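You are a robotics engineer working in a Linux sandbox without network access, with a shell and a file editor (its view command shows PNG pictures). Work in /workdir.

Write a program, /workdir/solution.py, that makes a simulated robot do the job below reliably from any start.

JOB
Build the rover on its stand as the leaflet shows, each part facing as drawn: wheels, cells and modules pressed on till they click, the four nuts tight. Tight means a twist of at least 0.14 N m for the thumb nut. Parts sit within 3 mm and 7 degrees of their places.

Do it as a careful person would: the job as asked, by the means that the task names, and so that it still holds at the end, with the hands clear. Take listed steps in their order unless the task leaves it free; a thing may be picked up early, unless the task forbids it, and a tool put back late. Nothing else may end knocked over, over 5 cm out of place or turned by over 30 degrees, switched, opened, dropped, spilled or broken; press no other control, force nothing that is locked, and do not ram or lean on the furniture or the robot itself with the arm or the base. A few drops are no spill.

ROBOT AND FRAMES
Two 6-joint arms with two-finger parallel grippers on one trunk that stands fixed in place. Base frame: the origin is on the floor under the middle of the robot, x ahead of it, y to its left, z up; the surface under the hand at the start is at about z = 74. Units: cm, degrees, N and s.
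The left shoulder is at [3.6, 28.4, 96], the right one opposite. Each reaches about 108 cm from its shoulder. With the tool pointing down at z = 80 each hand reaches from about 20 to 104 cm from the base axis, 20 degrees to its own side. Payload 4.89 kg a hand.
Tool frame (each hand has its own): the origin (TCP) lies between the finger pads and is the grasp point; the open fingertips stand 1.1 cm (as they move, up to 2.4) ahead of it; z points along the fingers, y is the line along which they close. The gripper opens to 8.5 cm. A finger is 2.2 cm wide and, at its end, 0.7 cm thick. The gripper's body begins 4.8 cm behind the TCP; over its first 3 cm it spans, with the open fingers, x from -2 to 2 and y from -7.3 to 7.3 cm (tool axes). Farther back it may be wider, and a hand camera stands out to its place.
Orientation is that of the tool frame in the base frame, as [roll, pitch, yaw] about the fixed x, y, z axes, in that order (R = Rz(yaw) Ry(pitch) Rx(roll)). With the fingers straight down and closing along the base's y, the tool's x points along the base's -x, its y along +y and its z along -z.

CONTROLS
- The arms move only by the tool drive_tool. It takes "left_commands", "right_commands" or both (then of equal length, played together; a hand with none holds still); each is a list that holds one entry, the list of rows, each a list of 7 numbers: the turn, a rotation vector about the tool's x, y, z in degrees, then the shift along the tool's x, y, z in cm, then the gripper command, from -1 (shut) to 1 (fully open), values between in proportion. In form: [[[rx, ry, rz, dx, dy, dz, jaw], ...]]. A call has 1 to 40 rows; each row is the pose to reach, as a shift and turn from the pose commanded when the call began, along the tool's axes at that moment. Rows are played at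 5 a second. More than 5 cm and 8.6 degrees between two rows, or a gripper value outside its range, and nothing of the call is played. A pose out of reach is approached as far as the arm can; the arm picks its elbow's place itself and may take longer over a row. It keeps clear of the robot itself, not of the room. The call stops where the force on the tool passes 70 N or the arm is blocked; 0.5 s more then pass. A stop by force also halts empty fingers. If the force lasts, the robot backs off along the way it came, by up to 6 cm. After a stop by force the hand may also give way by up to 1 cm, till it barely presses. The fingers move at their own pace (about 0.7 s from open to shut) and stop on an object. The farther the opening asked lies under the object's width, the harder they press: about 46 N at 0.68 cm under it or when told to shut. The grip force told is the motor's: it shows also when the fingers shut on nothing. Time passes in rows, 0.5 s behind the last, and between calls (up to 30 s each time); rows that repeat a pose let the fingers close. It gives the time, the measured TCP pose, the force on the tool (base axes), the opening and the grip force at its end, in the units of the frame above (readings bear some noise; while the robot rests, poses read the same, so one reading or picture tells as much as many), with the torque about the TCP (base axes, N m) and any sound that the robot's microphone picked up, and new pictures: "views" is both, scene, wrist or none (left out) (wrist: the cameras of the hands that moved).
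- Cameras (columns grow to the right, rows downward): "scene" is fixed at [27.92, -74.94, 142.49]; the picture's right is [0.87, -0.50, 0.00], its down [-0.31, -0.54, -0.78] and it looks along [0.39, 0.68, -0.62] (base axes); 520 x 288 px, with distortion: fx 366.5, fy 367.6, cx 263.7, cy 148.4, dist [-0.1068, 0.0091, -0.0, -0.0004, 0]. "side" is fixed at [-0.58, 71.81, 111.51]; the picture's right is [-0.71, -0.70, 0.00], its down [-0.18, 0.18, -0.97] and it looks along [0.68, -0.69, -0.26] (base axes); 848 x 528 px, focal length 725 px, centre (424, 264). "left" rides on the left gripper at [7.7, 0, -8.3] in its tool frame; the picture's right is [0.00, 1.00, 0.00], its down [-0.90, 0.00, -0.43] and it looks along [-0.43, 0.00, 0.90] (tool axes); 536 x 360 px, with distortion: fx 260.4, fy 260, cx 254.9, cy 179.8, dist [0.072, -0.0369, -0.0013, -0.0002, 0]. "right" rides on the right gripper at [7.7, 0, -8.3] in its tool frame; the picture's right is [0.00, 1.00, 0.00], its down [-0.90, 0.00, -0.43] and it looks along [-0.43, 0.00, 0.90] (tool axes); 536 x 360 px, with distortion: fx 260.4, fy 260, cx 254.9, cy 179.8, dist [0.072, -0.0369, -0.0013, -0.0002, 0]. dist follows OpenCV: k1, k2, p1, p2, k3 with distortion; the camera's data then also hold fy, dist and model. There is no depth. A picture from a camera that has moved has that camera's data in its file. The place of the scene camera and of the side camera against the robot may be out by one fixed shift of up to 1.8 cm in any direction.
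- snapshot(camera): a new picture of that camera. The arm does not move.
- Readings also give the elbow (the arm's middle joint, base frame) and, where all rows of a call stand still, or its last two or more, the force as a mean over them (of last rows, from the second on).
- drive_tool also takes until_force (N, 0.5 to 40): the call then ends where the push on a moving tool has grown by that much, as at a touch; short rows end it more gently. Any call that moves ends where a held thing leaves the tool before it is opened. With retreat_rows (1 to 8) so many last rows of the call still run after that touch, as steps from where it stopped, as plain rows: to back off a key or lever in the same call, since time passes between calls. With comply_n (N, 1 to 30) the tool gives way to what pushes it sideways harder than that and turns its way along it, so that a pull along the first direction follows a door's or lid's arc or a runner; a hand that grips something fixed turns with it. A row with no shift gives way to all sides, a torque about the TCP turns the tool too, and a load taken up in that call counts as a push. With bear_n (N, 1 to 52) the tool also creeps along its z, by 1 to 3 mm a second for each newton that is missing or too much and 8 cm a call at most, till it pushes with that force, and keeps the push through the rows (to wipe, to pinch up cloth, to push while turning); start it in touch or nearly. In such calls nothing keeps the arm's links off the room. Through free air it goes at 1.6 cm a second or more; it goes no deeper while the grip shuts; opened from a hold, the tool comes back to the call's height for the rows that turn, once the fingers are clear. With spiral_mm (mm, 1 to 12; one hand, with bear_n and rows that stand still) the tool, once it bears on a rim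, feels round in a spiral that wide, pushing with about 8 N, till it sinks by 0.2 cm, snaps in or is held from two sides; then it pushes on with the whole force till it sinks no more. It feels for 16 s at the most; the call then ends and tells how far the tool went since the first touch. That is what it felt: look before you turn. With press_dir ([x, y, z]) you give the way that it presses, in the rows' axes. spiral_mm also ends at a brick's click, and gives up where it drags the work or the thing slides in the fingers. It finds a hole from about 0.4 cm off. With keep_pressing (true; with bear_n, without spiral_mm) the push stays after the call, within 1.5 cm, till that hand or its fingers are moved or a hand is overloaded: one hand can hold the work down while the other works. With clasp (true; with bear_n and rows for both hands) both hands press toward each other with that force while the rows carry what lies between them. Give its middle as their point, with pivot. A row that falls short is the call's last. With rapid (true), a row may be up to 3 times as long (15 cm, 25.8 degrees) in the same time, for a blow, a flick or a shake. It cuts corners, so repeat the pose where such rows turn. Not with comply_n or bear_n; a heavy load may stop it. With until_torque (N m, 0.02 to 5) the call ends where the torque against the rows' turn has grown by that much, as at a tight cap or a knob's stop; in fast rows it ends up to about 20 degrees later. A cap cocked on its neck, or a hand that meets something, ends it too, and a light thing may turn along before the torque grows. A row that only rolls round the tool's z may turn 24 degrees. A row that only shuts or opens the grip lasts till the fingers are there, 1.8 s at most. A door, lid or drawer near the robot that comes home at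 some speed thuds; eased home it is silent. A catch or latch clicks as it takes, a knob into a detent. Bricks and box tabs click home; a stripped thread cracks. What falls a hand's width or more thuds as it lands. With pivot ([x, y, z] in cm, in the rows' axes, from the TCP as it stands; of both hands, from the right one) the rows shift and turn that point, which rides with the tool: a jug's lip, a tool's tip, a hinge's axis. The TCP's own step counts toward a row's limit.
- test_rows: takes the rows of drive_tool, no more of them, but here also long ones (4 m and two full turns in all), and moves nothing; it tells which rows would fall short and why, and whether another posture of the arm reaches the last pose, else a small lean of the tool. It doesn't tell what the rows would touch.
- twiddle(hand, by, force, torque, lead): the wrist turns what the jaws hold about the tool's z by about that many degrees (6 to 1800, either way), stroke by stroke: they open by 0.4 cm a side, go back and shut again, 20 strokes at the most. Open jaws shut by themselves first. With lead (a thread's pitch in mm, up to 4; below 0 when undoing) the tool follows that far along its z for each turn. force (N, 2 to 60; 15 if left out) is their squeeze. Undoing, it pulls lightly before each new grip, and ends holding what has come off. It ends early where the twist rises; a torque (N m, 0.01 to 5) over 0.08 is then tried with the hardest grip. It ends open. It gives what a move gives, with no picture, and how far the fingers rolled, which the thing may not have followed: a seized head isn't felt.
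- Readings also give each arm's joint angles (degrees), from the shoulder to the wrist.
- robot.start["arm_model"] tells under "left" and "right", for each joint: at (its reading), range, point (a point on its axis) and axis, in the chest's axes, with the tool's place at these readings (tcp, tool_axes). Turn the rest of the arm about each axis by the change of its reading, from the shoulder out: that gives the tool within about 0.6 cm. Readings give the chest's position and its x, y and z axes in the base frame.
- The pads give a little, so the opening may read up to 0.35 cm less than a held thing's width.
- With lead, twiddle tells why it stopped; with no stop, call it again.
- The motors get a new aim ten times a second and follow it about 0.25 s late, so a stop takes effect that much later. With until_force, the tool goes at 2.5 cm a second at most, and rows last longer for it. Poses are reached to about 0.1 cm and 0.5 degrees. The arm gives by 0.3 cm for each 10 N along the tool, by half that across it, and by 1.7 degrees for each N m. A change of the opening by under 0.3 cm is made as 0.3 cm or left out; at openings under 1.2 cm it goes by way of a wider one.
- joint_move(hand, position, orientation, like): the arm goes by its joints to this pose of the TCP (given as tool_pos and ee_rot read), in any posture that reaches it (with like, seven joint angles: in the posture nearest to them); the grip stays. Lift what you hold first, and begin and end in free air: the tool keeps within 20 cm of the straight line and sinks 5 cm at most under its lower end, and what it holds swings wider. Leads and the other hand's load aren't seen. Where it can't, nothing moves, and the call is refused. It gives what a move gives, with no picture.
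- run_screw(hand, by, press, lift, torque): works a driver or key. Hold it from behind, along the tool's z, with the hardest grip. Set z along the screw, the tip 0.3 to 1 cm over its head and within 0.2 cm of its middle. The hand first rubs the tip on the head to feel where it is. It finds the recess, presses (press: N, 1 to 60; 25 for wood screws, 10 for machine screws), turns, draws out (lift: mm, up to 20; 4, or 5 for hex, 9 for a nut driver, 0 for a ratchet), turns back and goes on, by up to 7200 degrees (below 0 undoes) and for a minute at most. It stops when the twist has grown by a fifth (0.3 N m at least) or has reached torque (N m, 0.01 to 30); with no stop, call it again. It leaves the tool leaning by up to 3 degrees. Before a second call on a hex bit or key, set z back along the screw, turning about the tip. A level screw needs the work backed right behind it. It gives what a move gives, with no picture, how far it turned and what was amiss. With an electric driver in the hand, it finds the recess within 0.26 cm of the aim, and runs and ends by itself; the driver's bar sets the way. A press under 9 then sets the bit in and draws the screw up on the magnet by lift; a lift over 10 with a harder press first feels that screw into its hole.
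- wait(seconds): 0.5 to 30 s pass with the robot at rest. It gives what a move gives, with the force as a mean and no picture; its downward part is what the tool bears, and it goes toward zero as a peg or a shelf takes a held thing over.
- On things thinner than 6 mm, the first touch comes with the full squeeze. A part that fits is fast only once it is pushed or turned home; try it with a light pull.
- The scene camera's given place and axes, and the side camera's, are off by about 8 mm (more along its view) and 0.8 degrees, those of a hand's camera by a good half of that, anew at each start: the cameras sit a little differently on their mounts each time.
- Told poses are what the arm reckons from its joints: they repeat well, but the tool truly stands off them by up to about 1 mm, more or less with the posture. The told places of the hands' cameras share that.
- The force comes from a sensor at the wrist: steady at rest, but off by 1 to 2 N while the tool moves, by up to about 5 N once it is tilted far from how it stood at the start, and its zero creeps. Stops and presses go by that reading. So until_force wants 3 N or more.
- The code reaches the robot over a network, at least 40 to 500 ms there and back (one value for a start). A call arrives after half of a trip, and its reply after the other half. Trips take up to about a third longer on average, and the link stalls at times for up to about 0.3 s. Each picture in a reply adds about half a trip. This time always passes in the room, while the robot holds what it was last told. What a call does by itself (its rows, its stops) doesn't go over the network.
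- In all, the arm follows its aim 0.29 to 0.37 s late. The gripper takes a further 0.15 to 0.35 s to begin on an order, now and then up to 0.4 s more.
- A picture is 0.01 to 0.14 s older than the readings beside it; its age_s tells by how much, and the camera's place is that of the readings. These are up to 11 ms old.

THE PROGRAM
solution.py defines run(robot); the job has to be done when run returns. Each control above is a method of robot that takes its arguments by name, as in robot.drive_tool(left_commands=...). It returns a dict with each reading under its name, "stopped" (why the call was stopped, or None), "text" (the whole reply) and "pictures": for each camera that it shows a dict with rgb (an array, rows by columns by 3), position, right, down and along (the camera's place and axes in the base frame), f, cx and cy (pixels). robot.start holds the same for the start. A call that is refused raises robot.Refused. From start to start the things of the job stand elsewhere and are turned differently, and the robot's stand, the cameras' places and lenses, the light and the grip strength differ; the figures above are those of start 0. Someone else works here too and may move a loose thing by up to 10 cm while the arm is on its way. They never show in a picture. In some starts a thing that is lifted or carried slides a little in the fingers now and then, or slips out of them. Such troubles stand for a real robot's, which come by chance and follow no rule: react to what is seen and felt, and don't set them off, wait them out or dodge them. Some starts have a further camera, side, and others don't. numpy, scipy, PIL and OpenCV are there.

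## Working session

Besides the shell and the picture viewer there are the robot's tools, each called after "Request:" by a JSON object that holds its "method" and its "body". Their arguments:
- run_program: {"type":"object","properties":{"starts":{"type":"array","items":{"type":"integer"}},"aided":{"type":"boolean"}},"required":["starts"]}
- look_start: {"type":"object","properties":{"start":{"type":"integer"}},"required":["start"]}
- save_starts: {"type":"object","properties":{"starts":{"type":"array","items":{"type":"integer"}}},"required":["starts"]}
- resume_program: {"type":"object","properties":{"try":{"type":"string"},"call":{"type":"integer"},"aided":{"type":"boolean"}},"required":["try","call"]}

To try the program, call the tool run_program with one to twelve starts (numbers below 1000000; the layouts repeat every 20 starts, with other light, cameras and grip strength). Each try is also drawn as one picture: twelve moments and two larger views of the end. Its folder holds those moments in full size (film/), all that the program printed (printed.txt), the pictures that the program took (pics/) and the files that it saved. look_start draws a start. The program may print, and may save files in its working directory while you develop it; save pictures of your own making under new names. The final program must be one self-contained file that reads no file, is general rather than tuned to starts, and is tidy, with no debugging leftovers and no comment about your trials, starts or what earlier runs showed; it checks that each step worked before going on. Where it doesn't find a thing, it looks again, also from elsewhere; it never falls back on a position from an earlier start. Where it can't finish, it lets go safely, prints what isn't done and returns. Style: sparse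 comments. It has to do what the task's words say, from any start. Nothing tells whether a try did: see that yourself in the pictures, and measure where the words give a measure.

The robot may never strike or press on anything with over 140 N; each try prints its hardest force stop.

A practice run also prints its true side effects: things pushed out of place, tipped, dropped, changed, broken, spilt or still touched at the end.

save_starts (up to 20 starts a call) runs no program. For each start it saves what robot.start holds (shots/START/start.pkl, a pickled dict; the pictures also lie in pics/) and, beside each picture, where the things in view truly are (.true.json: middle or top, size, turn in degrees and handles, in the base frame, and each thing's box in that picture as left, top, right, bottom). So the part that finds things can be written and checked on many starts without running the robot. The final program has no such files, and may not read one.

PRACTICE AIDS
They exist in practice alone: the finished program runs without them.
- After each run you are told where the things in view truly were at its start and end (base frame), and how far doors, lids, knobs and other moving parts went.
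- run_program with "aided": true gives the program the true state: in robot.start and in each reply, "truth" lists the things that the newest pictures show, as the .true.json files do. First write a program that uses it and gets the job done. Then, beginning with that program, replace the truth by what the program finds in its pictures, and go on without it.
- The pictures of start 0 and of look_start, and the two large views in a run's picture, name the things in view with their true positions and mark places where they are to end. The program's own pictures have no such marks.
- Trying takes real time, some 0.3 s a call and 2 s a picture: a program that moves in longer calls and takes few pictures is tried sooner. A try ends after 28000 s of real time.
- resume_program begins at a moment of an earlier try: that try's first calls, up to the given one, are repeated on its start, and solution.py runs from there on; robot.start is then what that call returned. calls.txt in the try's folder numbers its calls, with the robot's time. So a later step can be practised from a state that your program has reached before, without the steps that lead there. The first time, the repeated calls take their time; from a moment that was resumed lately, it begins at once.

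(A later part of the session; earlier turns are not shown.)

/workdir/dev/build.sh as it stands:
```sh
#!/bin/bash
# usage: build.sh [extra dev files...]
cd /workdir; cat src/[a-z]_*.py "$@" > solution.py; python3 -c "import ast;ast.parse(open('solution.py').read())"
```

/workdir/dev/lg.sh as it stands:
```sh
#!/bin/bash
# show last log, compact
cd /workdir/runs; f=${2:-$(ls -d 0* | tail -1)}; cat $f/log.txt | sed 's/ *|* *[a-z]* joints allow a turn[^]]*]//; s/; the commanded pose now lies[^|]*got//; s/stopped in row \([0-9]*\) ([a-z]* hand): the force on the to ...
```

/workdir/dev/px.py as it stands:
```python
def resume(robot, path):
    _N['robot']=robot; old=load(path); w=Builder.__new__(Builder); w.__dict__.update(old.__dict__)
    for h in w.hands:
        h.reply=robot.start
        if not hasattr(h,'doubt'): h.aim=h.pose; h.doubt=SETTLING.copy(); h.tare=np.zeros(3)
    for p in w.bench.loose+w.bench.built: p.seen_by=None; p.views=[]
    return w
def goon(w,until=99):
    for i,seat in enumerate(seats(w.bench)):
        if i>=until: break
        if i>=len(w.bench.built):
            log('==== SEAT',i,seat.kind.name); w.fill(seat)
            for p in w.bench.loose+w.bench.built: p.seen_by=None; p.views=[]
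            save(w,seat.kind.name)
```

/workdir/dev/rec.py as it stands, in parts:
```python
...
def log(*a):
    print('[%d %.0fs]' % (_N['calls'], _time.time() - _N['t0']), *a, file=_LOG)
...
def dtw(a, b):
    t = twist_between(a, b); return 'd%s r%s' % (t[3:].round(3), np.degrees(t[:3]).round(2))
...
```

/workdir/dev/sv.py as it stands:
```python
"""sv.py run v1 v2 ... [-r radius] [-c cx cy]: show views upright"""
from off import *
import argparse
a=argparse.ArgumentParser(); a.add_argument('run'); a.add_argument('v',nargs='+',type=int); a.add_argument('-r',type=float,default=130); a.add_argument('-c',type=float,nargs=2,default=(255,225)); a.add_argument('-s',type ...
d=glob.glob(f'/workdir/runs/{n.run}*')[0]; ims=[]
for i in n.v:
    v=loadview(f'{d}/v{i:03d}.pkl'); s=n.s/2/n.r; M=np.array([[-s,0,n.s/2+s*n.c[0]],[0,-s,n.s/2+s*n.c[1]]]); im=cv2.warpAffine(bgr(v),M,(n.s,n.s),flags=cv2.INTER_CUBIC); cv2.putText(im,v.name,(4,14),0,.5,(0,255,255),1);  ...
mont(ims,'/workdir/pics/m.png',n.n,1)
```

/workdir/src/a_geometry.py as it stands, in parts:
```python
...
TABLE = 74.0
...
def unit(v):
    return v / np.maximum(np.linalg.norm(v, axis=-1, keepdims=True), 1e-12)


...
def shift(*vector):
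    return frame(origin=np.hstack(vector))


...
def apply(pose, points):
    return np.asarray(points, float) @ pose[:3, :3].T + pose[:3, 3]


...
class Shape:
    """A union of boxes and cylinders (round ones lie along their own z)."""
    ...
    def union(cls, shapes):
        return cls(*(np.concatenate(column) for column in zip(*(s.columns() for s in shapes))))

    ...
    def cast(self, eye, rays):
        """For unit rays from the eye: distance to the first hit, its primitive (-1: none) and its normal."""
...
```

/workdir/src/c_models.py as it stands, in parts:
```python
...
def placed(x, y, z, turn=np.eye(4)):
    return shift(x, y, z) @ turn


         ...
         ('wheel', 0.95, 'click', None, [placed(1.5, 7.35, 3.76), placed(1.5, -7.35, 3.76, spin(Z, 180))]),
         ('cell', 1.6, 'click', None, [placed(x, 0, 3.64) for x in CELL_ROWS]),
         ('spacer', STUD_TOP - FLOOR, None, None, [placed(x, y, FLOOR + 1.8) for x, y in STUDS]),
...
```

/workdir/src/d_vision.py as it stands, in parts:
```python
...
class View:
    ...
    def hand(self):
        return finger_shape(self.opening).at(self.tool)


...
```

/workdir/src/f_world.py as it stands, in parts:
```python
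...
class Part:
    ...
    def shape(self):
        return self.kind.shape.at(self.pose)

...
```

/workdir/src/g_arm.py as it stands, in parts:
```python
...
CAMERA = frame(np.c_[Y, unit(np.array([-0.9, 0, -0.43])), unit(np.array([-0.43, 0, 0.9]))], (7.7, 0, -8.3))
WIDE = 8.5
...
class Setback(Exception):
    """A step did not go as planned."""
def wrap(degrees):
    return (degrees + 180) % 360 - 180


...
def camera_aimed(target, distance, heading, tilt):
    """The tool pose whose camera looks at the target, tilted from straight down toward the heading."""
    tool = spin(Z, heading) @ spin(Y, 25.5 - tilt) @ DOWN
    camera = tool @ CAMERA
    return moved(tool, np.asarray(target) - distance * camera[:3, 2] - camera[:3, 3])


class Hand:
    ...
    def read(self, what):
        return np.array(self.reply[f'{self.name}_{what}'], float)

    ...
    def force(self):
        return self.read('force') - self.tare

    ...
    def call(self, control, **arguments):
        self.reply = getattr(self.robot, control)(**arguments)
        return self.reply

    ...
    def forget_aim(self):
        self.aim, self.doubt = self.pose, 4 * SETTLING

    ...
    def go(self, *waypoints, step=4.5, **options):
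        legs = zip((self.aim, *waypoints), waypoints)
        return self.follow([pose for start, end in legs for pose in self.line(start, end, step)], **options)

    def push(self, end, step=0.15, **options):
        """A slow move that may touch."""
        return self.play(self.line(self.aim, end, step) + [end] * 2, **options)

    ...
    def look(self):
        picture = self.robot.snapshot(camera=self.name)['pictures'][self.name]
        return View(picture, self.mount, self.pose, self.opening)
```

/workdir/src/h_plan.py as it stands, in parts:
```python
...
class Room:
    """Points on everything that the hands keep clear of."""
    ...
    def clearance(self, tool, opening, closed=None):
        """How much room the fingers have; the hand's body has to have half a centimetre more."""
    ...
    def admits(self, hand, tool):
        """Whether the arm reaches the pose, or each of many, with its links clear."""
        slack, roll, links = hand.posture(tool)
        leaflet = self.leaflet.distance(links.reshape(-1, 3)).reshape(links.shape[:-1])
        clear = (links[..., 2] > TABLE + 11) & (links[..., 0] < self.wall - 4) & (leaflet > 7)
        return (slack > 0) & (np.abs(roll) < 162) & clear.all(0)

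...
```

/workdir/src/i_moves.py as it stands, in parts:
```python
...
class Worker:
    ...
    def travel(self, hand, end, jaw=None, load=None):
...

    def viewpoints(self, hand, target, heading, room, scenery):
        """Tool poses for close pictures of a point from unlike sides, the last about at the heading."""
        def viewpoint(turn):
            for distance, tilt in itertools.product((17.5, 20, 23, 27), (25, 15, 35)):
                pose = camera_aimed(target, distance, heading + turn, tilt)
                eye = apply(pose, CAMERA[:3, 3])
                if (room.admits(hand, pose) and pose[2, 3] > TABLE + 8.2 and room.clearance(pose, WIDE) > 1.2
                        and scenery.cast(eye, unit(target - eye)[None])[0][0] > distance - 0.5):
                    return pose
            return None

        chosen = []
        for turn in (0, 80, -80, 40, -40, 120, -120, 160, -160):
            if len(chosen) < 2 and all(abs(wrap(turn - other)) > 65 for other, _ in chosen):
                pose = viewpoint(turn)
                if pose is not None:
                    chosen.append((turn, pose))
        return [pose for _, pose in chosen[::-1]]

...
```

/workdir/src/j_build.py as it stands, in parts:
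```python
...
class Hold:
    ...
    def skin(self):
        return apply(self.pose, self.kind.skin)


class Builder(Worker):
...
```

```bash
cd /workdir && dev/lg.sh 'drive_tool [0-9]+ t[^|]*$' | cut -c1-200
```

```text
[150 0s] ==== SEAT 4 cell
[150 0s] plan cell [58.655 40.261 75.003] [ 1.79 0. 15.17] left 0.38 [58.67 40.204 76.886] [180. -1.79 105.17] -> [62.581 8.045 79.551] [-179.98 -0.05 90. ] seat
[154 5s] inspected cell d[ 0.138 -0.078 -0.108] r[-1.73 -0.46 -0.26] [58.793 40.183 74.894] [-0. 0. 14.91] 0.6 [2.92 0.61 0.6 ]
[154 5s] plan cell [58.793 40.183 74.894] [-0. 0. 14.91] left 0.37 [58.793 40.183 76.779] [180. 0. 104.91] -> [62.581 8.045 79.551] [-179.98 -0.05 90. ] seat
[156 7s] regrasp fit d[-0.009 -0.012 0.001] r[-0.01 -0. -0.04]
[157 9s] l drive_tool 10 {'until_force': 5} t334 [58.81 40.18 76.78] F [0.9 0.4 1.1] T [-0.06 0.15 0.03] w 3.23 g 0.0
[157 9s] at grasp d[0.027 0.009 0. ] r[0.11 0.03 0.23]
[159 11s] hold [-0.046 0.005 1.888] [178.43 0.01 90.17] pre d[-0.04 0.033 -0.007] r[-0. -1.46 -0.06] free d[-0.11 0.002 0.124] r[-0. -0.2 -0.01] 0.37
[162 17s] review d[ 0.128 0.008 -0.079] r[ 0. 1.34 -0.13] aside 0.055 0.35 0.37
[162 17s] correction d[ 0.046 -0.095 0.005] r[ 0.02 -0.01 0.16] 0.41
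[163 20s] above left 1.85 F -0.9 d[ 0.037 -0.023 1.851] r[-0.04 0.28 -0.01]
[164 23s] mouth left 1.31 F -0.2 d[ 0.027 -0.033 1.311] r[-0.04 0.28 -0.01]
[165 26s] l drive_tool 6 {'until_force': 8} t350 [62.69 7.92 80.17] F [-0.9 0.7 5.3] T [-0.02 0.13 0.02] w 1.84 g 39.2
[165 26s] near left 0.61 F 4.6 d[ 0.067 -0.023 0.611] r[-0.04 0.18 -0.02]
[166 28s] l drive_tool 6 t352 [62.65 7.91 79.67] F [-1.2 0.9 5.5] T [-0.01 0.14 0.04] w 1.84 g 38.8 | heard: snap
[166 28s] home left 0.11 F 4.8 d[ 0.027 -0.033 0.111] r[-0.14 0.18 -0.02]
[168 32s] eased left 0.11 F 0.7 d[ 0.017 -0.043 0.111] r[-0.03 -0.22 -0.03]
[174 38s] CHECK cell d[ 0.089 -0.028 0.172] r[ 2.07 -0.13 0.71] [-2.311 -0.028 3.812] [ 2.07 -0.14 0.71] 0.57 True
[174 38s] SAVED 174 cell
[174 38s] ==== SEAT 5 cell
[174 38s] plan cell [77.701 35.924 74.843] [ -2.91 0. -74.52] left 1.1 [77.805 35.952 76.969] [-180. -2.91 -164.52] -> [59.382 8.045 79.797] [179.98 0.05 -90. ] seat
[179 43s] inspected cell d[0.015 0.009 0.051] r[ 0.77 -2.8 -0.23] [77.716 35.933 74.894] [ -0.01 0. -74.75] 0.67 [2.89 0.67 0.48]
[179 43s] plan cell [77.716 35.933 74.894] [ -0.01 0. -74.75] left 0.99 [77.716 35.933 76.778] [-180. -0.01 -164.75] -> [59.381 8.045 79.552] [179.98 0.05 -90. ] seat
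[181 45s] regrasp fit d[ 0.013 -0.014 0.002] r[-0. 0. 0.08]
[182 46s] l drive_tool 10 {'until_force': 5} t388 [77.73 35.93 76.79] F [1.3 0.5 0.9] T [-0.06 0.21 0.01] w 3.23 g 0.0
[182 46s] at grasp d[0.001 0.011 0.01 ] r[-0.02 0.08 -0.23]
[184 48s] hold [-0.038 0.01 1.89 ] [-179.67 0. -90.08] pre d[-0.038 0.021 -0.005] r[-0. -0.24 0.15] free d[-0.138 0.002 0.161] r[ 0. -0.04 0.01] 0.46
[187 52s] review d[-0.027 0.009 -0.012] r[-0. 0.18 0.05] aside 0.030 0.35 0.46
[187 52s] correction d[ 0.02 -0.054 -0.001] r[-0. -0.01 0.09] 0.41
[188 54s] above left 1.90 F 0.2 d[0.009 0.016 1.903] r[ 0.18 0.08 -0.31]
[189 56s] mouth left 1.28 F 0.1 d[0.009 0.046 1.283] r[ 0.18 0.08 -0.31]
[190 58s] l drive_tool 6 {'until_force': 8} t404 [59.45 7.99 80.22] F [0.3 0.9 6.8] T [-0.03 0.22 -0.07] w 1.84 g 38.2
[190 58s] near left 0.66 F 6.2 d[0.039 0.026 0.663] r[ 0.18 -0.02 -0.01]
[191 60s] l drive_tool 6 t406 [59.45 8. 79.67] F [0.5 1.1 6.1] T [-0.05 0.29 0.02] w 1.84 g 39.0 | heard: snap
[191 60s] home left 0.11 F 5.5 d[0.039 0.036 0.113] r[0.18 0.08 0.19]
[193 62s] eased left 0.05 F -2.0 d[0.029 0.026 0.053] r[0.18 0.08 0.19]
[199 69s] CHECK cell d[ 0.072 -0.065 0.153] r[-1.99 -0.01 -0.1 ] [-5.528 -0.064 3.793] [-1.99 -0.01 -0.1 ] 0.52 True
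[199 69s] SAVED 199 cell
[199 69s] ==== SEAT 6 spacer
[199 72s] plan spacer [74.692 26.213 75.82 ] [ 0.22 -0.44 -0. ] left 0.51 [74.678 26.206 77.698] [179.78 0.44 180. ] -> [73.382 12.643 80.304] [179.95 -0.02 180. ] seat
[203 76s] inspected spacer d[-0.027 -0.039 -0.012] r[-0.21 0.43 0. ] [74.666 26.174 75.807] [ 0. -0. -0.] 0.53 [2.67 0.54 0. ]
[203 78s] plan spacer [74.666 26.174 75.807] [ 0. -0. -0.] left 0.49 [74.666 26.174 77.685] [180. 0. 180.] -> [73.382 12.643 80.304] [179.95 -0.02 180. ] seat
[205 80s] regrasp fit d[0.003 0.005 0.002] r[ 0. -0.01 0. ]
[206 81s] l drive_tool 12 {'until_force': 5} t441 [74.69 26.17 77.65] F [1.5 0. 1.3] T [0. 0.24 0.02] w 2.79 g 0.1
[206 81s] at grasp d[ 0.022 -0.01 -0.037] r[-0.2 -0.09 -0.1 ]
[208 84s] hold [ 0.026 -0.003 1.864] [-179.95 -0.1 180. ] pre d[ 0.001 -0.019 0.004] r[0.15 0.01 0.1 ] free d[-0.071 0.001 0.098] r[ 0.03 0.01 -0. ] 0.22
[211 88s] review d[-0.003 0.011 0.025] r[0.02 0.14 0. ] aside 0.017 0.35 0.22
[211 88s] correction d[ 0.054 -0.032 0.001] r[-0. -0. 0.06] 0.48
[212 90s] above left 5.28 F 0.5 d[-0.028 0.034 5.279] r[-0.19 -0.02 -0.15]
[213 91s] mouth left 4.65 F 0.6 d[-0.038 0.034 4.649] r[-0.19 -0.02 -0.15]
[214 95s] l drive_tool 19 {'until_force': 8} t459 [73.42 12.64 80.71] F [ 1.6 -0.2 1.9] T [0.03 0.24 0.02] w 1.39 g 39.0
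[214 95s] near left 0.42 F 1.0 d[-0.038 0.024 0.419] r[-0.19 -0.02 -0.15]
[215 96s] home left -0.00 F 2.8 d[-0.018 0.004 -0.001] r[-0.19 -0.02 -0.15]
[217 99s] eased left -0.00 F 0.5 d[-0.028 0.004 -0.001] r[-0.19 -0.02 -0.15]
```

```bash
cd /workdir && python3 - <<'E'
s=open('src/i_moves.py').read()
old=s[s.index("    def viewpoints"):]
new='''    def viewpoints(self, hand, part, heading):
        """Tool poses for close pictures of a part from two sides, the last about at the heading."""
        room, scenery, target = Room(self.bench), Shape.union(self.bench.scenery(part)), part.middle + 0.4 * Z
        probes = part.skin[::len(part.kind.skin) // 30]

        def viewpoint(turn, least_share):
            for distance, tilt in itertools.product((17.5, 20, 23, 27), (25, 15, 35)):
                pose = camera_aimed(target, distance + max(0, part.kind.radius - 5), heading + turn, tilt)
                eye = apply(pose, CAMERA[:3, 3])
                if room.admits(hand, pose) and pose[2, 3] > TABLE + 8.2 and room.clearance(pose, WIDE) > 1.2:
                    depth = part.shape.cast(eye, unit(probes - eye))[0]
                    if np.mean(scenery.cast(eye, unit(probes - eye))[0] > np.minimum(depth, np.linalg.norm(probes - eye, axis=1))) >= least_share:
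                        return pose
            return None

        chosen = []
        for least_share, turn in itertools.product((0.75, 0.4, 0), (0, 80, -80, 40, -40, 120, -120, 160, -160)):
            if len(chosen) < 2 and all(abs(wrap(turn - other)) > (65 if least_share else 30) for other, _ in chosen):
                pose = viewpoint(turn, least_share)
                if pose is not None:
                    chosen.append((turn, pose))
        if not chosen:
            raise Setback(f'the {part.kind.name} is out of sight')
        return [pose for _, pose in sorted(chosen, key=lambda option: -abs(option[0]))]

    def close_look(self, hand, part, heading):
        views = []
        for pose in self.viewpoints(hand, part, heading):
            self.travel(hand, pose, jaw=WIDE)
            views.append(hand.look())
        return views
'''
s=s.replace(old,new)
open('src/i_moves.py','w').write(s)
s=open('src/c_models.py').read()
s=s.replace("placed(x, 0, 3.64)","placed(x, 0, 3.74)")
open('src/c_models.py','w').write(s)
E
cat > dev/p2.py <<'E'
def run(robot):
    w=resume(robot,'/workdir/runs/013_start13/state0199.pk')
    goon(w,11)
E
dev/build.sh dev/rec.py dev/px.py dev/p2.py
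```

```text
(no output)
```

Request:
{"method": "resume_program", "body": {"try": "013_start13", "call": 199}}

```text
start 13: the program ran to its end; ended at 694 s after 121 calls; force stops 0; side effects: none; picture: runs/014_start13/film.png
truly, at the start (base frame, cm): rover motor middle [50.3, 12.4, 75.2], turned -26.0 degrees; rover motor middle [53.3, -9.5, 75.2], turned 171.0 degrees; deck spacer middle [64.0, 34.6, 75.8], turned 73.0 degrees; deck spacer middle [74.7, 26.2, 75.8], turned 90.0 degrees; deck spacer middle [70.8, 31.1, 75.8], turned 80.0 degrees; deck spacer middle [51.9, 22.9, 75.8], turned 105.0 degrees; rover deck middle [65.5, -37.5, 75.4], turned -72.0 degrees; rover wheel middle [51.2, 31.4, 77.2], turned 0.0 degrees; rover wheel middle [51.2, -15.4, 77.2], turned 180.0 degrees; rover cell middle [58.8, 40.2, 74.9], turned -75.0 degrees; rover cell middle [77.7, 35.9, 74.9], turned -165.0 degrees; thumb nut middle [59.8, -3.1, 74.6], turned 81.0 degrees; thumb nut middle [47.3, 3.7, 74.6], turned -102.0 degrees; thumb nut middle [54.5, -4.6, 74.6], turned 173.0 degrees; thumb nut middle [47.4, -20.5, 74.6], turned -83.0 degrees; control board middle [77.0, -12.9, 75.4], turned 37.0 degrees
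truly, at the end (base frame, cm): rover motor middle [68.6, 13.4, 77.8], turned 91.0 degrees; rover motor middle [68.7, 2.6, 77.8], turned 91.0 degrees; deck spacer middle [56.9, 3.9, 78.4], turned 87.0 degrees; deck spacer middle [73.4, 12.7, 78.4], turned 90.0 degrees; deck spacer middle [73.5, 3.5, 78.4], turned 79.0 degrees; deck spacer middle [56.8, 11.9, 78.4], turned 92.0 degrees; rover deck middle [65.0, 8.0, 81.6], turned -89.0 degrees; rover wheel middle [66.5, 15.3, 77.7], turned 27.0 degrees; rover wheel middle [66.6, 0.6, 77.7], turned 112.0 degrees; rover cell middle [62.7, 7.9, 77.8], turned -89.0 degrees; rover cell middle [59.4, 7.9, 77.8], turned -90.0 degrees; thumb nut middle [59.8, -3.1, 74.6], turned 81.0 degrees; thumb nut middle [47.3, 3.7, 74.6], turned -102.0 degrees; thumb nut middle [54.5, -4.6, 74.6], turned 173.0 degrees; thumb nut middle [47.4, -20.5, 74.6], turned -83.0 degrees; control board middle [77.0, -12.9, 75.4], turned 37.0 degrees
```

```bash
cd /workdir && dev/lg.sh 'drive_tool [0-9]+ t[^|]*$|plan|regrasp|at grasp|above|eased|until_force[^|]*$' | cut -c1-200
```

```text
[199 70s] ==== SEAT 6 spacer
[203 79s] inspected spacer d[ 0.001 -0.031 -0.017] r[-0.21 0.44 0. ] [74.693 26.183 75.802] [0. 0. 0.] 0.57 [2.58 0.57 0. ]
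[208 88s] hold [0.036 0.007 1.876] [ 179.98 0.23 -180. ] pre d[ 0.004 -0.004 0.005] r[-0.08 -0.13 0.19] free d[-0.073 0.001 0.104] r[ 0.01 -0.11 0. ] 0.25
[211 94s] review d[-0.089 -0.015 0.068] r[-0.08 0.25 -0. ] aside 0.034 0.29 0.25
[211 94s] correction d[-0.013 0.076 0.001] r[-0. 0.01 0.8 ] 0.43
[213 97s] mouth left 4.65 F 0.2 d[ 0.007 -0.022 4.648] r[ 0.04 -0.16 -0.09]
[214 101s] near left 0.42 F 0.2 d[ 0.007 -0.042 0.418] r[ 0.04 -0.16 -0.09]
[215 104s] home left -0.01 F 1.9 d[ 0.017 -0.042 -0.012] r[-0.06 -0.16 -0.09]
[223 117s] CHECK spacer d[0.018 0.05 0.025] r[ 0.24 -0.42 0.01] [8.418 4.65 4.425] [ 0.24 -0.42 0. ] 0.5 False
[223 117s] SAVED 223 spacer
[223 117s] ==== SEAT 7 spacer
[227 125s] inspected spacer d[-0.012 -0.042 -0.027] r[-0.55 0.49 0. ] [70.79 31.115 75.808] [ 0.01 -0. -0. ] 0.57 [2.71 0.57 0. ]
[232 134s] hold [0.01 0.007 1.873] [ 179.94 0.21 -180. ] pre d[-0.028 0.028 -0.004] r[-0.14 -0.31 -0.29] free d[-0.059 0.001 0.05 ] r[-0.01 -0.42 0. ] 0.25
[235 140s] review d[ 0.071 0.016 -0.004] r[ 0.12 2.4 -0. ] aside 0.057 0.37 0.25
[235 140s] correction d[0.091 0.052 0.002] r[ 0. -0. 0.75] 0.43
[237 143s] mouth left 4.60 F 0.7 d[ 0.03 -0.007 4.598] r[-0.11 0.07 0.06]
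[238 147s] near left 0.40 F 1.0 d[ 0.06 -0.007 0.398] r[-0.11 0.07 0.06]
[239 150s] home left -0.01 F 2.9 d[ 0.04 0.023 -0.012] r[-0.11 -0.03 0.06]
[247 165s] CHECK spacer d[0.113 0.084 0.031] r[ 0.3 -0.58 0.01] [ 8.513 -4.516 4.431] [ 0.3 -0.58 0.01] 0.46 False
[247 165s] SAVED 247 spacer
[247 165s] ==== SEAT 8 spacer
[251 172s] inspected spacer d[ 0.011 -0.038 -0.03 ] r[-0.88 0.07 0. ] [51.892 22.959 75.806] [ 0. -0. -0.] 0.53 [2.58 0.52 0. ]
[256 180s] hold [0.023 0.004 1.163] [179.98 -0.29 180. ] pre d[-0.001 -0.004 0.003] r[-0.08 0.19 -0. ] free d[ 0.002 -0. 0.036] r[ 0.01 0.72 -0. ] 0.23
[259 185s] review d[-0.037 0.012 0.059] r[ 0.05 -1.17 0. ] aside 0.015 0.36 0.23
[259 186s] correction d[-0.007 -0.184 0.007] r[-0. 0. 0.75] 0.42
[261 190s] mouth left 4.61 F -0.1 d[ 0.02 -0.013 4.608] r[-0.16 -0.01 0.06]
[262 195s] near left 0.42 F -0.1 d[0.02 0.007 0.418] r[-0.16 -0.01 0.06]
[263 199s] home left -0.01 F 1.2 d[ 0.04 -0.003 -0.012] r[-0.16 -0.01 0.06]
[271 216s] CHECK spacer d[-0.01 -0.168 0.066] r[ 0.28 -0.28 -0. ] [-8.21 3.832 4.466] [ 0.28 -0.28 -0. ] 0.46 False
[271 216s] SAVED 271 spacer
[271 216s] ==== SEAT 9 spacer
[275 222s] inspected spacer d[-0.032 -0.025 -0.016] r[-0.19 0.48 0. ] [64.023 34.675 75.809] [0.01 0. 0. ] 0.58 [2.8 0.6 0. ]
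[280 229s] hold [0.012 0. 1.172] [-179.99 -0.21 180. ] pre d[0.002 0.027 0.004] r[ 0.1 0.21 -0.19] free d[-0.058 -0. 0.088] r[ 0.02 0.23 -0. ] 0.29
[283 237s] review d[-0.029 0.014 -0.004] r[ 0.04 -0.84 0. ] aside 0.029 0.3 0.29
[283 238s] correction d[ 0.081 -0.169 0.002] r[0. 0. 0.57] 0.4
[285 243s] mouth left 4.64 F 0.0 d[-0. 0.022 4.641] r[ 0.1 -0.18 -0.16]
[286 251s] near left 0.43 F 0.7 d[0.03 0.022 0.431] r[ 0.1 -0.18 -0.16]
[287 255s] home left -0.03 F 1.2 d[ 0.05 0.022 -0.029] r[ 0.1 -0.18 -0.16]
[295 275s] CHECK spacer d[ 0.102 -0.099 -0.033] r[ 0.25 -0.34 -0.01] [-8.098 -4.099 4.367] [ 0.25 -0.34 -0.01] 0.39 False
[295 275s] SAVED 295 spacer
[295 275s] ==== SEAT 10 deck
[300 286s] inspected deck d[ 0.046 -0. -0.024] r[-0.05 0.05 -0.03] [ 65.533 -37.378 74.407] [-0. -0.02 17.88] 0.53 [2.89 0.53 0.69]
[305 294s] hold [0.021 0. 2.561] [179.86 0.01 -89.9 ] pre d[ 0. 0.012 -0.001] r[ 0.07 0.03 -0.02] free d[ 0.025 0. -0.037] r[-0. 0. -0.] 0.45
[308 301s] review d[-0.037 0.006 -0.024] r[ 0.02 0.02 -0.05] aside 0.044 0.43 0.45
[308 301s] correction d[ 0.028 -0.054 -0.001] r[ 0. -0. 0.5] 0.31
[310 305s] mouth left 1.07 F 0.6 d[-0.092 0.037 1.074] r[-0.19 0.16 0.21]
[311 307s] near left 0.41 F 0.6 d[-0.062 0.067 0.414] r[-0.19 0.16 0.21]
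[312 311s] home left -0.03 F 3.4 d[-0.072 0.057 -0.026] r[-0.09 -0.04 0.21]
[320 332s] CHECK deck d[-0.019 -0.022 0.014] r[ 0.15 -0.1 0.74] [-0.019 -0.022 6.614] [ 0.15 -0.1 0.74] 0.49 True
[320 332s] SAVED 320 deck
```

```bash
cd /workdir/dev && grep " look " ../runs/014_start13/log.txt | awk '{printf "%s %s %s; ", $1,$4,$5}'; OMP_NUM_THREADS=1 python3 sv.py 014 72 73 87 94 100 101 102 103 -r 150 -s 420
```

```text
[201 left v069; [203 left v070; [205 left v071; [208 left v072; [211 left v073; [216 left v074; [221 left v075; [223 left v076; [225 left v077; [227 left v078; [229 left v079; [232 left v080; [235 left v081; [240 left v082; [245 left v083; [247 left v084; [249 left v085; [251 left v086; [253 left v087; [256 left v088; [259 left v089; [264 left v090; [269 left v091; [271 left v092; [273 left v093; [275 left v094; [277 left v095; [280 left v096; [283 left v097; [288 left v098; [293 left v099; [295 left v100; [298 right v101; [300 right v102; [302 right v103; [305 right v104; [308 right v105; [313 right v106; [318 right v107; [320 right v108; 
```

View /workdir/pics/m.png

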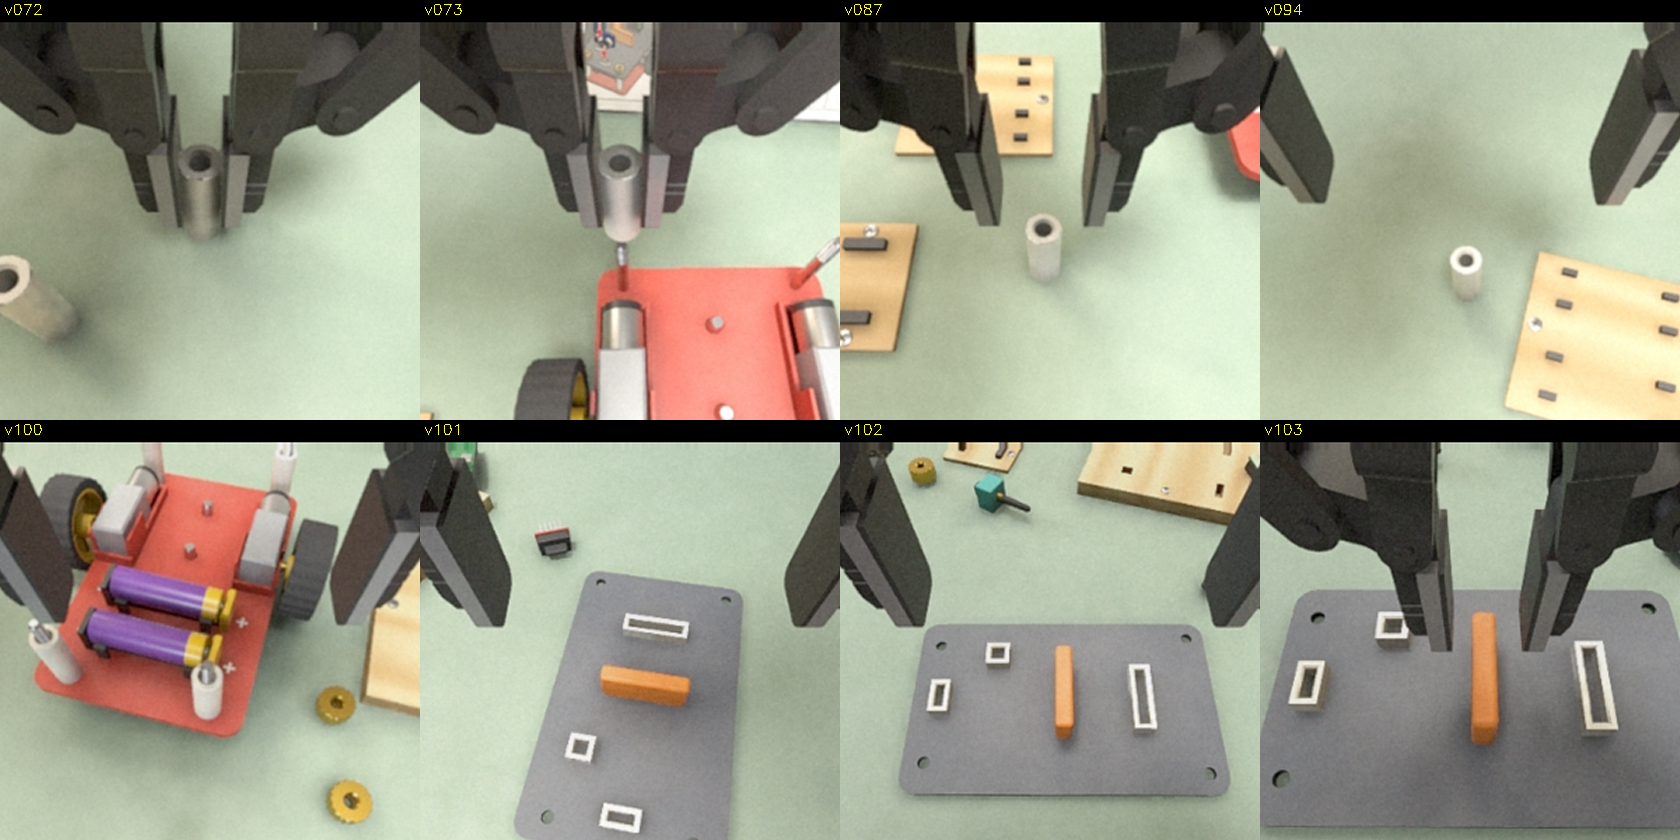

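```bash
cd /workdir && cat > dev/p2.py <<'E'
def _ins(self,hold,place,end):
    h=hold.hand
    def state(tag): log('   ', tag, 'left %.2f F %.1f' % ((h.pose - end)[2, 3], h.force[2]), dtw(end, h.pose))
    h.go(shift(0,0,1.3)@end,step=0.3); state('above')
    for i in range(8):
        h.push(shift(0,0,-0.2)@h.aim); state('down')
        if h.force[2]>3: break
    h.look()
    for by,lead in ((360,1.0),(360,1.0),(720,1.0),(1440,1.0),(1440,1.0)):
        r=h.call('twiddle',hand=h.name,by=by,force=20,torque=0.2,lead=lead); h.forget_aim(); state('twiddle'); h.look()
        log(r['text'].split('\n')[0][:600], {k:v for k,v in r.items() if not k.startswith(('left','right','chest','text','pic'))})
    raise KeyError
Builder.insert=_ins
def run(robot):
    w=resume(robot,'/workdir/runs/014_start13/state0320.pk')
    try: goon(w,12)
    except KeyError: pass
E
dev/build.sh dev/rec.py dev/px.py dev/p2.py
```

```text
(no output)
```

Request:
{"method": "resume_program", "body": {"try": "014_start13", "call": 320}}

```text
start 13: the program ran to its end; ended at 929 s after 29 calls; force stops 0; side effects: none; picture: runs/015_start13/film.png
truly, at the start (base frame, cm): rover motor middle [50.3, 12.4, 75.2], turned -26.0 degrees; rover motor middle [53.3, -9.5, 75.2], turned 171.0 degrees; deck spacer middle [64.0, 34.6, 75.8], turned 73.0 degrees; deck spacer middle [74.7, 26.2, 75.8], turned 90.0 degrees; deck spacer middle [70.8, 31.1, 75.8], turned 80.0 degrees; deck spacer middle [51.9, 22.9, 75.8], turned 105.0 degrees; rover deck middle [65.5, -37.5, 75.4], turned -72.0 degrees; rover wheel middle [51.2, 31.4, 77.2], turned 0.0 degrees; rover wheel middle [51.2, -15.4, 77.2], turned 180.0 degrees; rover cell middle [58.8, 40.2, 74.9], turned -75.0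 degrees; rover cell middle [77.7, 35.9, 74.9], turned -165.0 degrees; thumb nut middle [59.8, -3.1, 74.6], turned 81.0 degrees; thumb nut middle [47.3, 3.7, 74.6], turned -102.0 degrees; thumb nut middle [54.5, -4.6, 74.6], turned 173.0 degrees; thumb nut middle [47.4, -20.5, 74.6], turned -83.0 degrees; control board middle [77.0, -12.9, 75.4], turned 37.0 degrees
truly, at the end (base frame, cm): rover motor middle [68.7, 13.4, 77.8], turned 90.0 degrees; rover motor middle [68.6, 2.5, 77.8], turned 90.0 degrees; deck spacer middle [56.8, 3.9, 78.4], turned 85.0 degrees; deck spacer middle [73.4, 12.5, 78.4], turned 90.0 degrees; deck spacer middle [56.9, 12.0, 78.4], turned 91.0 degrees; rover deck middle [65.0, 7.9, 81.6], turned -90.0 degrees; rover wheel middle [66.6, 15.3, 77.7], turned 26.0 degrees; rover wheel middle [66.5, 0.6, 77.7], turned 111.0 degrees; rover cell middle [62.6, 8.0, 77.8], turned -90.0 degrees; thumb nut middle [73.4, 12.5, 81.2], turned -108.0 degrees; thumb nut middle [54.5, -4.6, 74.6], turned 173.0 degrees; thumb nut middle [47.4, -20.5, 74.6], turned -83.0 degrees; control board middle [77.0, -12.9, 75.4], turned 37.0 degrees; motor driver middle [73.6, -25.5, 74.9], turned 133.0 degrees; sonar head middle [45.4, -5.5, 74.9], turned -110.0 degrees; radio aerial middle [55.5, -22.0, 75.0], turned -13.0 degrees
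```

```bash
cd /workdir && dev/lg.sh 'drive_tool [0-9]+ t[^|]*$' | cut -c1-520
```

```text
[320 209s] ==== SEAT 11 nut
[320 210s] plan nut [47.282 3.752 73.943] [-0.42 -1.03 0.01] left 0.41 [47.229 3.773 76.856] [179.85 1.1 150. ] -> [73.384 12.641 83.539] [179.96 -0.04 165. ] seat
[325 221s] inspected nut d[ 0.038 -0.034 0.05 ] r[ 0.42 1.03 -0. ] [47.32 3.718 73.993] [-0. -0. 0.] 0.6 [2.58 0.61 0.81]
[325 222s] plan nut [47.32 3.718 73.993] [-0. -0. 0.] left 0.39 [47.32 3.718 76.907] [-180. 0. 150.] -> [73.384 12.641 83.539] [179.96 -0.04 165. ] seat
[327 225s] regrasp fit d[ 0.005 0.005 -0.009] r[-0. -0. -1.06]
[328 227s] l drive_tool 12 {'until_force': 5} t719 [47.32 3.72 76.87] F [ 1.8 -0.1 1.8] T [0. 0.29 0.03] w 3.64 g 0.0
[328 227s] at grasp d[-0.004 -0.003 -0.028] r[ 0.01 0.01 -0.04]
[330 230s] hold [-0.032 -0.002 2.894] [179.74 0.49 150. ] pre d[-0.03 -0.007 -0.001] r[-0.02 -0.55 0.04] free d[-0.162 0.002 0.201] r[ 0.01 -0.85 0. ] 0.38
[333 238s] review d[-0.089 0.013 0.09 ] r[0.04 0.01 0. ] aside 0.023 0.41 0.38
[333 238s] correction d[-0.008 0.039 -0. ] r[-0. 0. 0.45] 0.42
[334 241s] above left 1.33 F 0.4 d[ 0.007 -0.053 1.33 ] r[-0.17 -0.16 0.05]
[335 243s] down left 1.08 F -0.1 d[ 0.007 -0.043 1.08 ] r[-0.17 -0.16 0.05]
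[336 248s] down left 0.89 F 0.6 d[-0.003 -0.043 0.89 ] r[-0.17 -0.16 0.05]
[337 258s] down left 0.68 F 0.5 d[-0.013 -0.053 0.68 ] r[-0.17 -0.16 0.05]
[338 268s] down left 0.57 F 3.5 d[-0.033 -0.013 0.57 ] r[-0.26 -0.13 0.05]
[340 361s] l twiddle {'hand': 'left', 'by': 360, 'force': 20, 'torque': 0.2, 'lead': 1.0} t768 [73.4 12.59 84.01] F [ 1.5 -0.9 1.4] T [0.11 0.24 0.03] w 3.23 g 0.0 fingers rolled: 360.0 | strokes: 4
[340 361s] twiddle left 0.49 F 0.6 d[ 0.027 -0.093 0.49 ] r[ 0.08 0.4 -0.45]
[341 361s] t: 767.8 {'stopped': None, 't': 767.8, 'fingers rolled': 360.0, 'strokes': 4}
[342 445s] l twiddle {'hand': 'left', 'by': 360, 'force': 20, 'torque': 0.2, 'lead': 1.0} t798 [73.39 12.65 83.92] F [ 0.9 -0.6 2.2] T [0.07 0.16 0.03] w 3.23 g 0.0 fingers rolled: 360.0 | strokes: 4
[342 445s] twiddle left 0.40 F 1.4 d[ 0.017 -0.033 0.4 ] r[-0.49 0.96 -0.14]
[343 446s] t: 798.3 {'stopped': None, 't': 798.3, 'fingers rolled': 360.0, 'strokes': 4}
[344 601s] l twiddle {'hand': 'left', 'by': 720, 'force': 20, 'torque': 0.2, 'lead': 1.0} t853 [73.45 12.53 83.78] F [1.6 0. 1.7] T [-0.01 0.24 0.02] w 3.23 g 0.1 fingers rolled: 720.0 | strokes: 6
[344 601s] twiddle left 0.26 F 0.9 d[ 0.077 -0.153 0.26 ] r[-0.13 0.76 0.06]
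[345 602s] t: 853.0 {'stopped': None, 't': 853.0, 'fingers rolled': 720.0, 'strokes': 6}
[346 766s] l twiddle {'hand': 'left', 'by': 1440, 'force': 20, 'torque': 0.2, 'lead': 1.0} t914 [73.56 12.44 83.51] F [1.4 0.6 1. ] T [-0.1 0.23 0.04] w 3.23 g 0.1 fingers rolled: 711.0 | strokes: 7 | stopped: the twist at the wrist rose to the torque asked for
[346 766s] twiddle left -0.01 F 0.2 d[ 0.187 -0.243 -0.01 ] r[ -0.21 0.85 -15.44]
[347 767s] t: 914.4 {'stopped': 'the twist at the wrist rose to the torque asked for', 't': 914.4, 'fingers rolled': 711.0, 'strokes': 7}
[348 793s] l twiddle {'hand': 'left', 'by': 1440, 'force': 20, 'torque': 0.2, 'lead': 1.0} t928 [73.65 12.35 83.53] F [ 0.9 -0.1 0.8] T [0. 0.16 0.04] w 3.23 g 0.0 fingers rolled: 0.0 | strokes: 2 | stopped: the twist at the wrist rose to the torque asked for
[348 793s] twiddle left 0.01 F 0.0 d[ 0.277 -0.333 0.01 ] r[ 0. 0.78 -19.94]
[349 794s] t: 927.8 {'stopped': 'the twist at the wrist rose to the torque asked for', 't': 927.8, 'fingers rolled': 0.0, 'strokes': 2}
```

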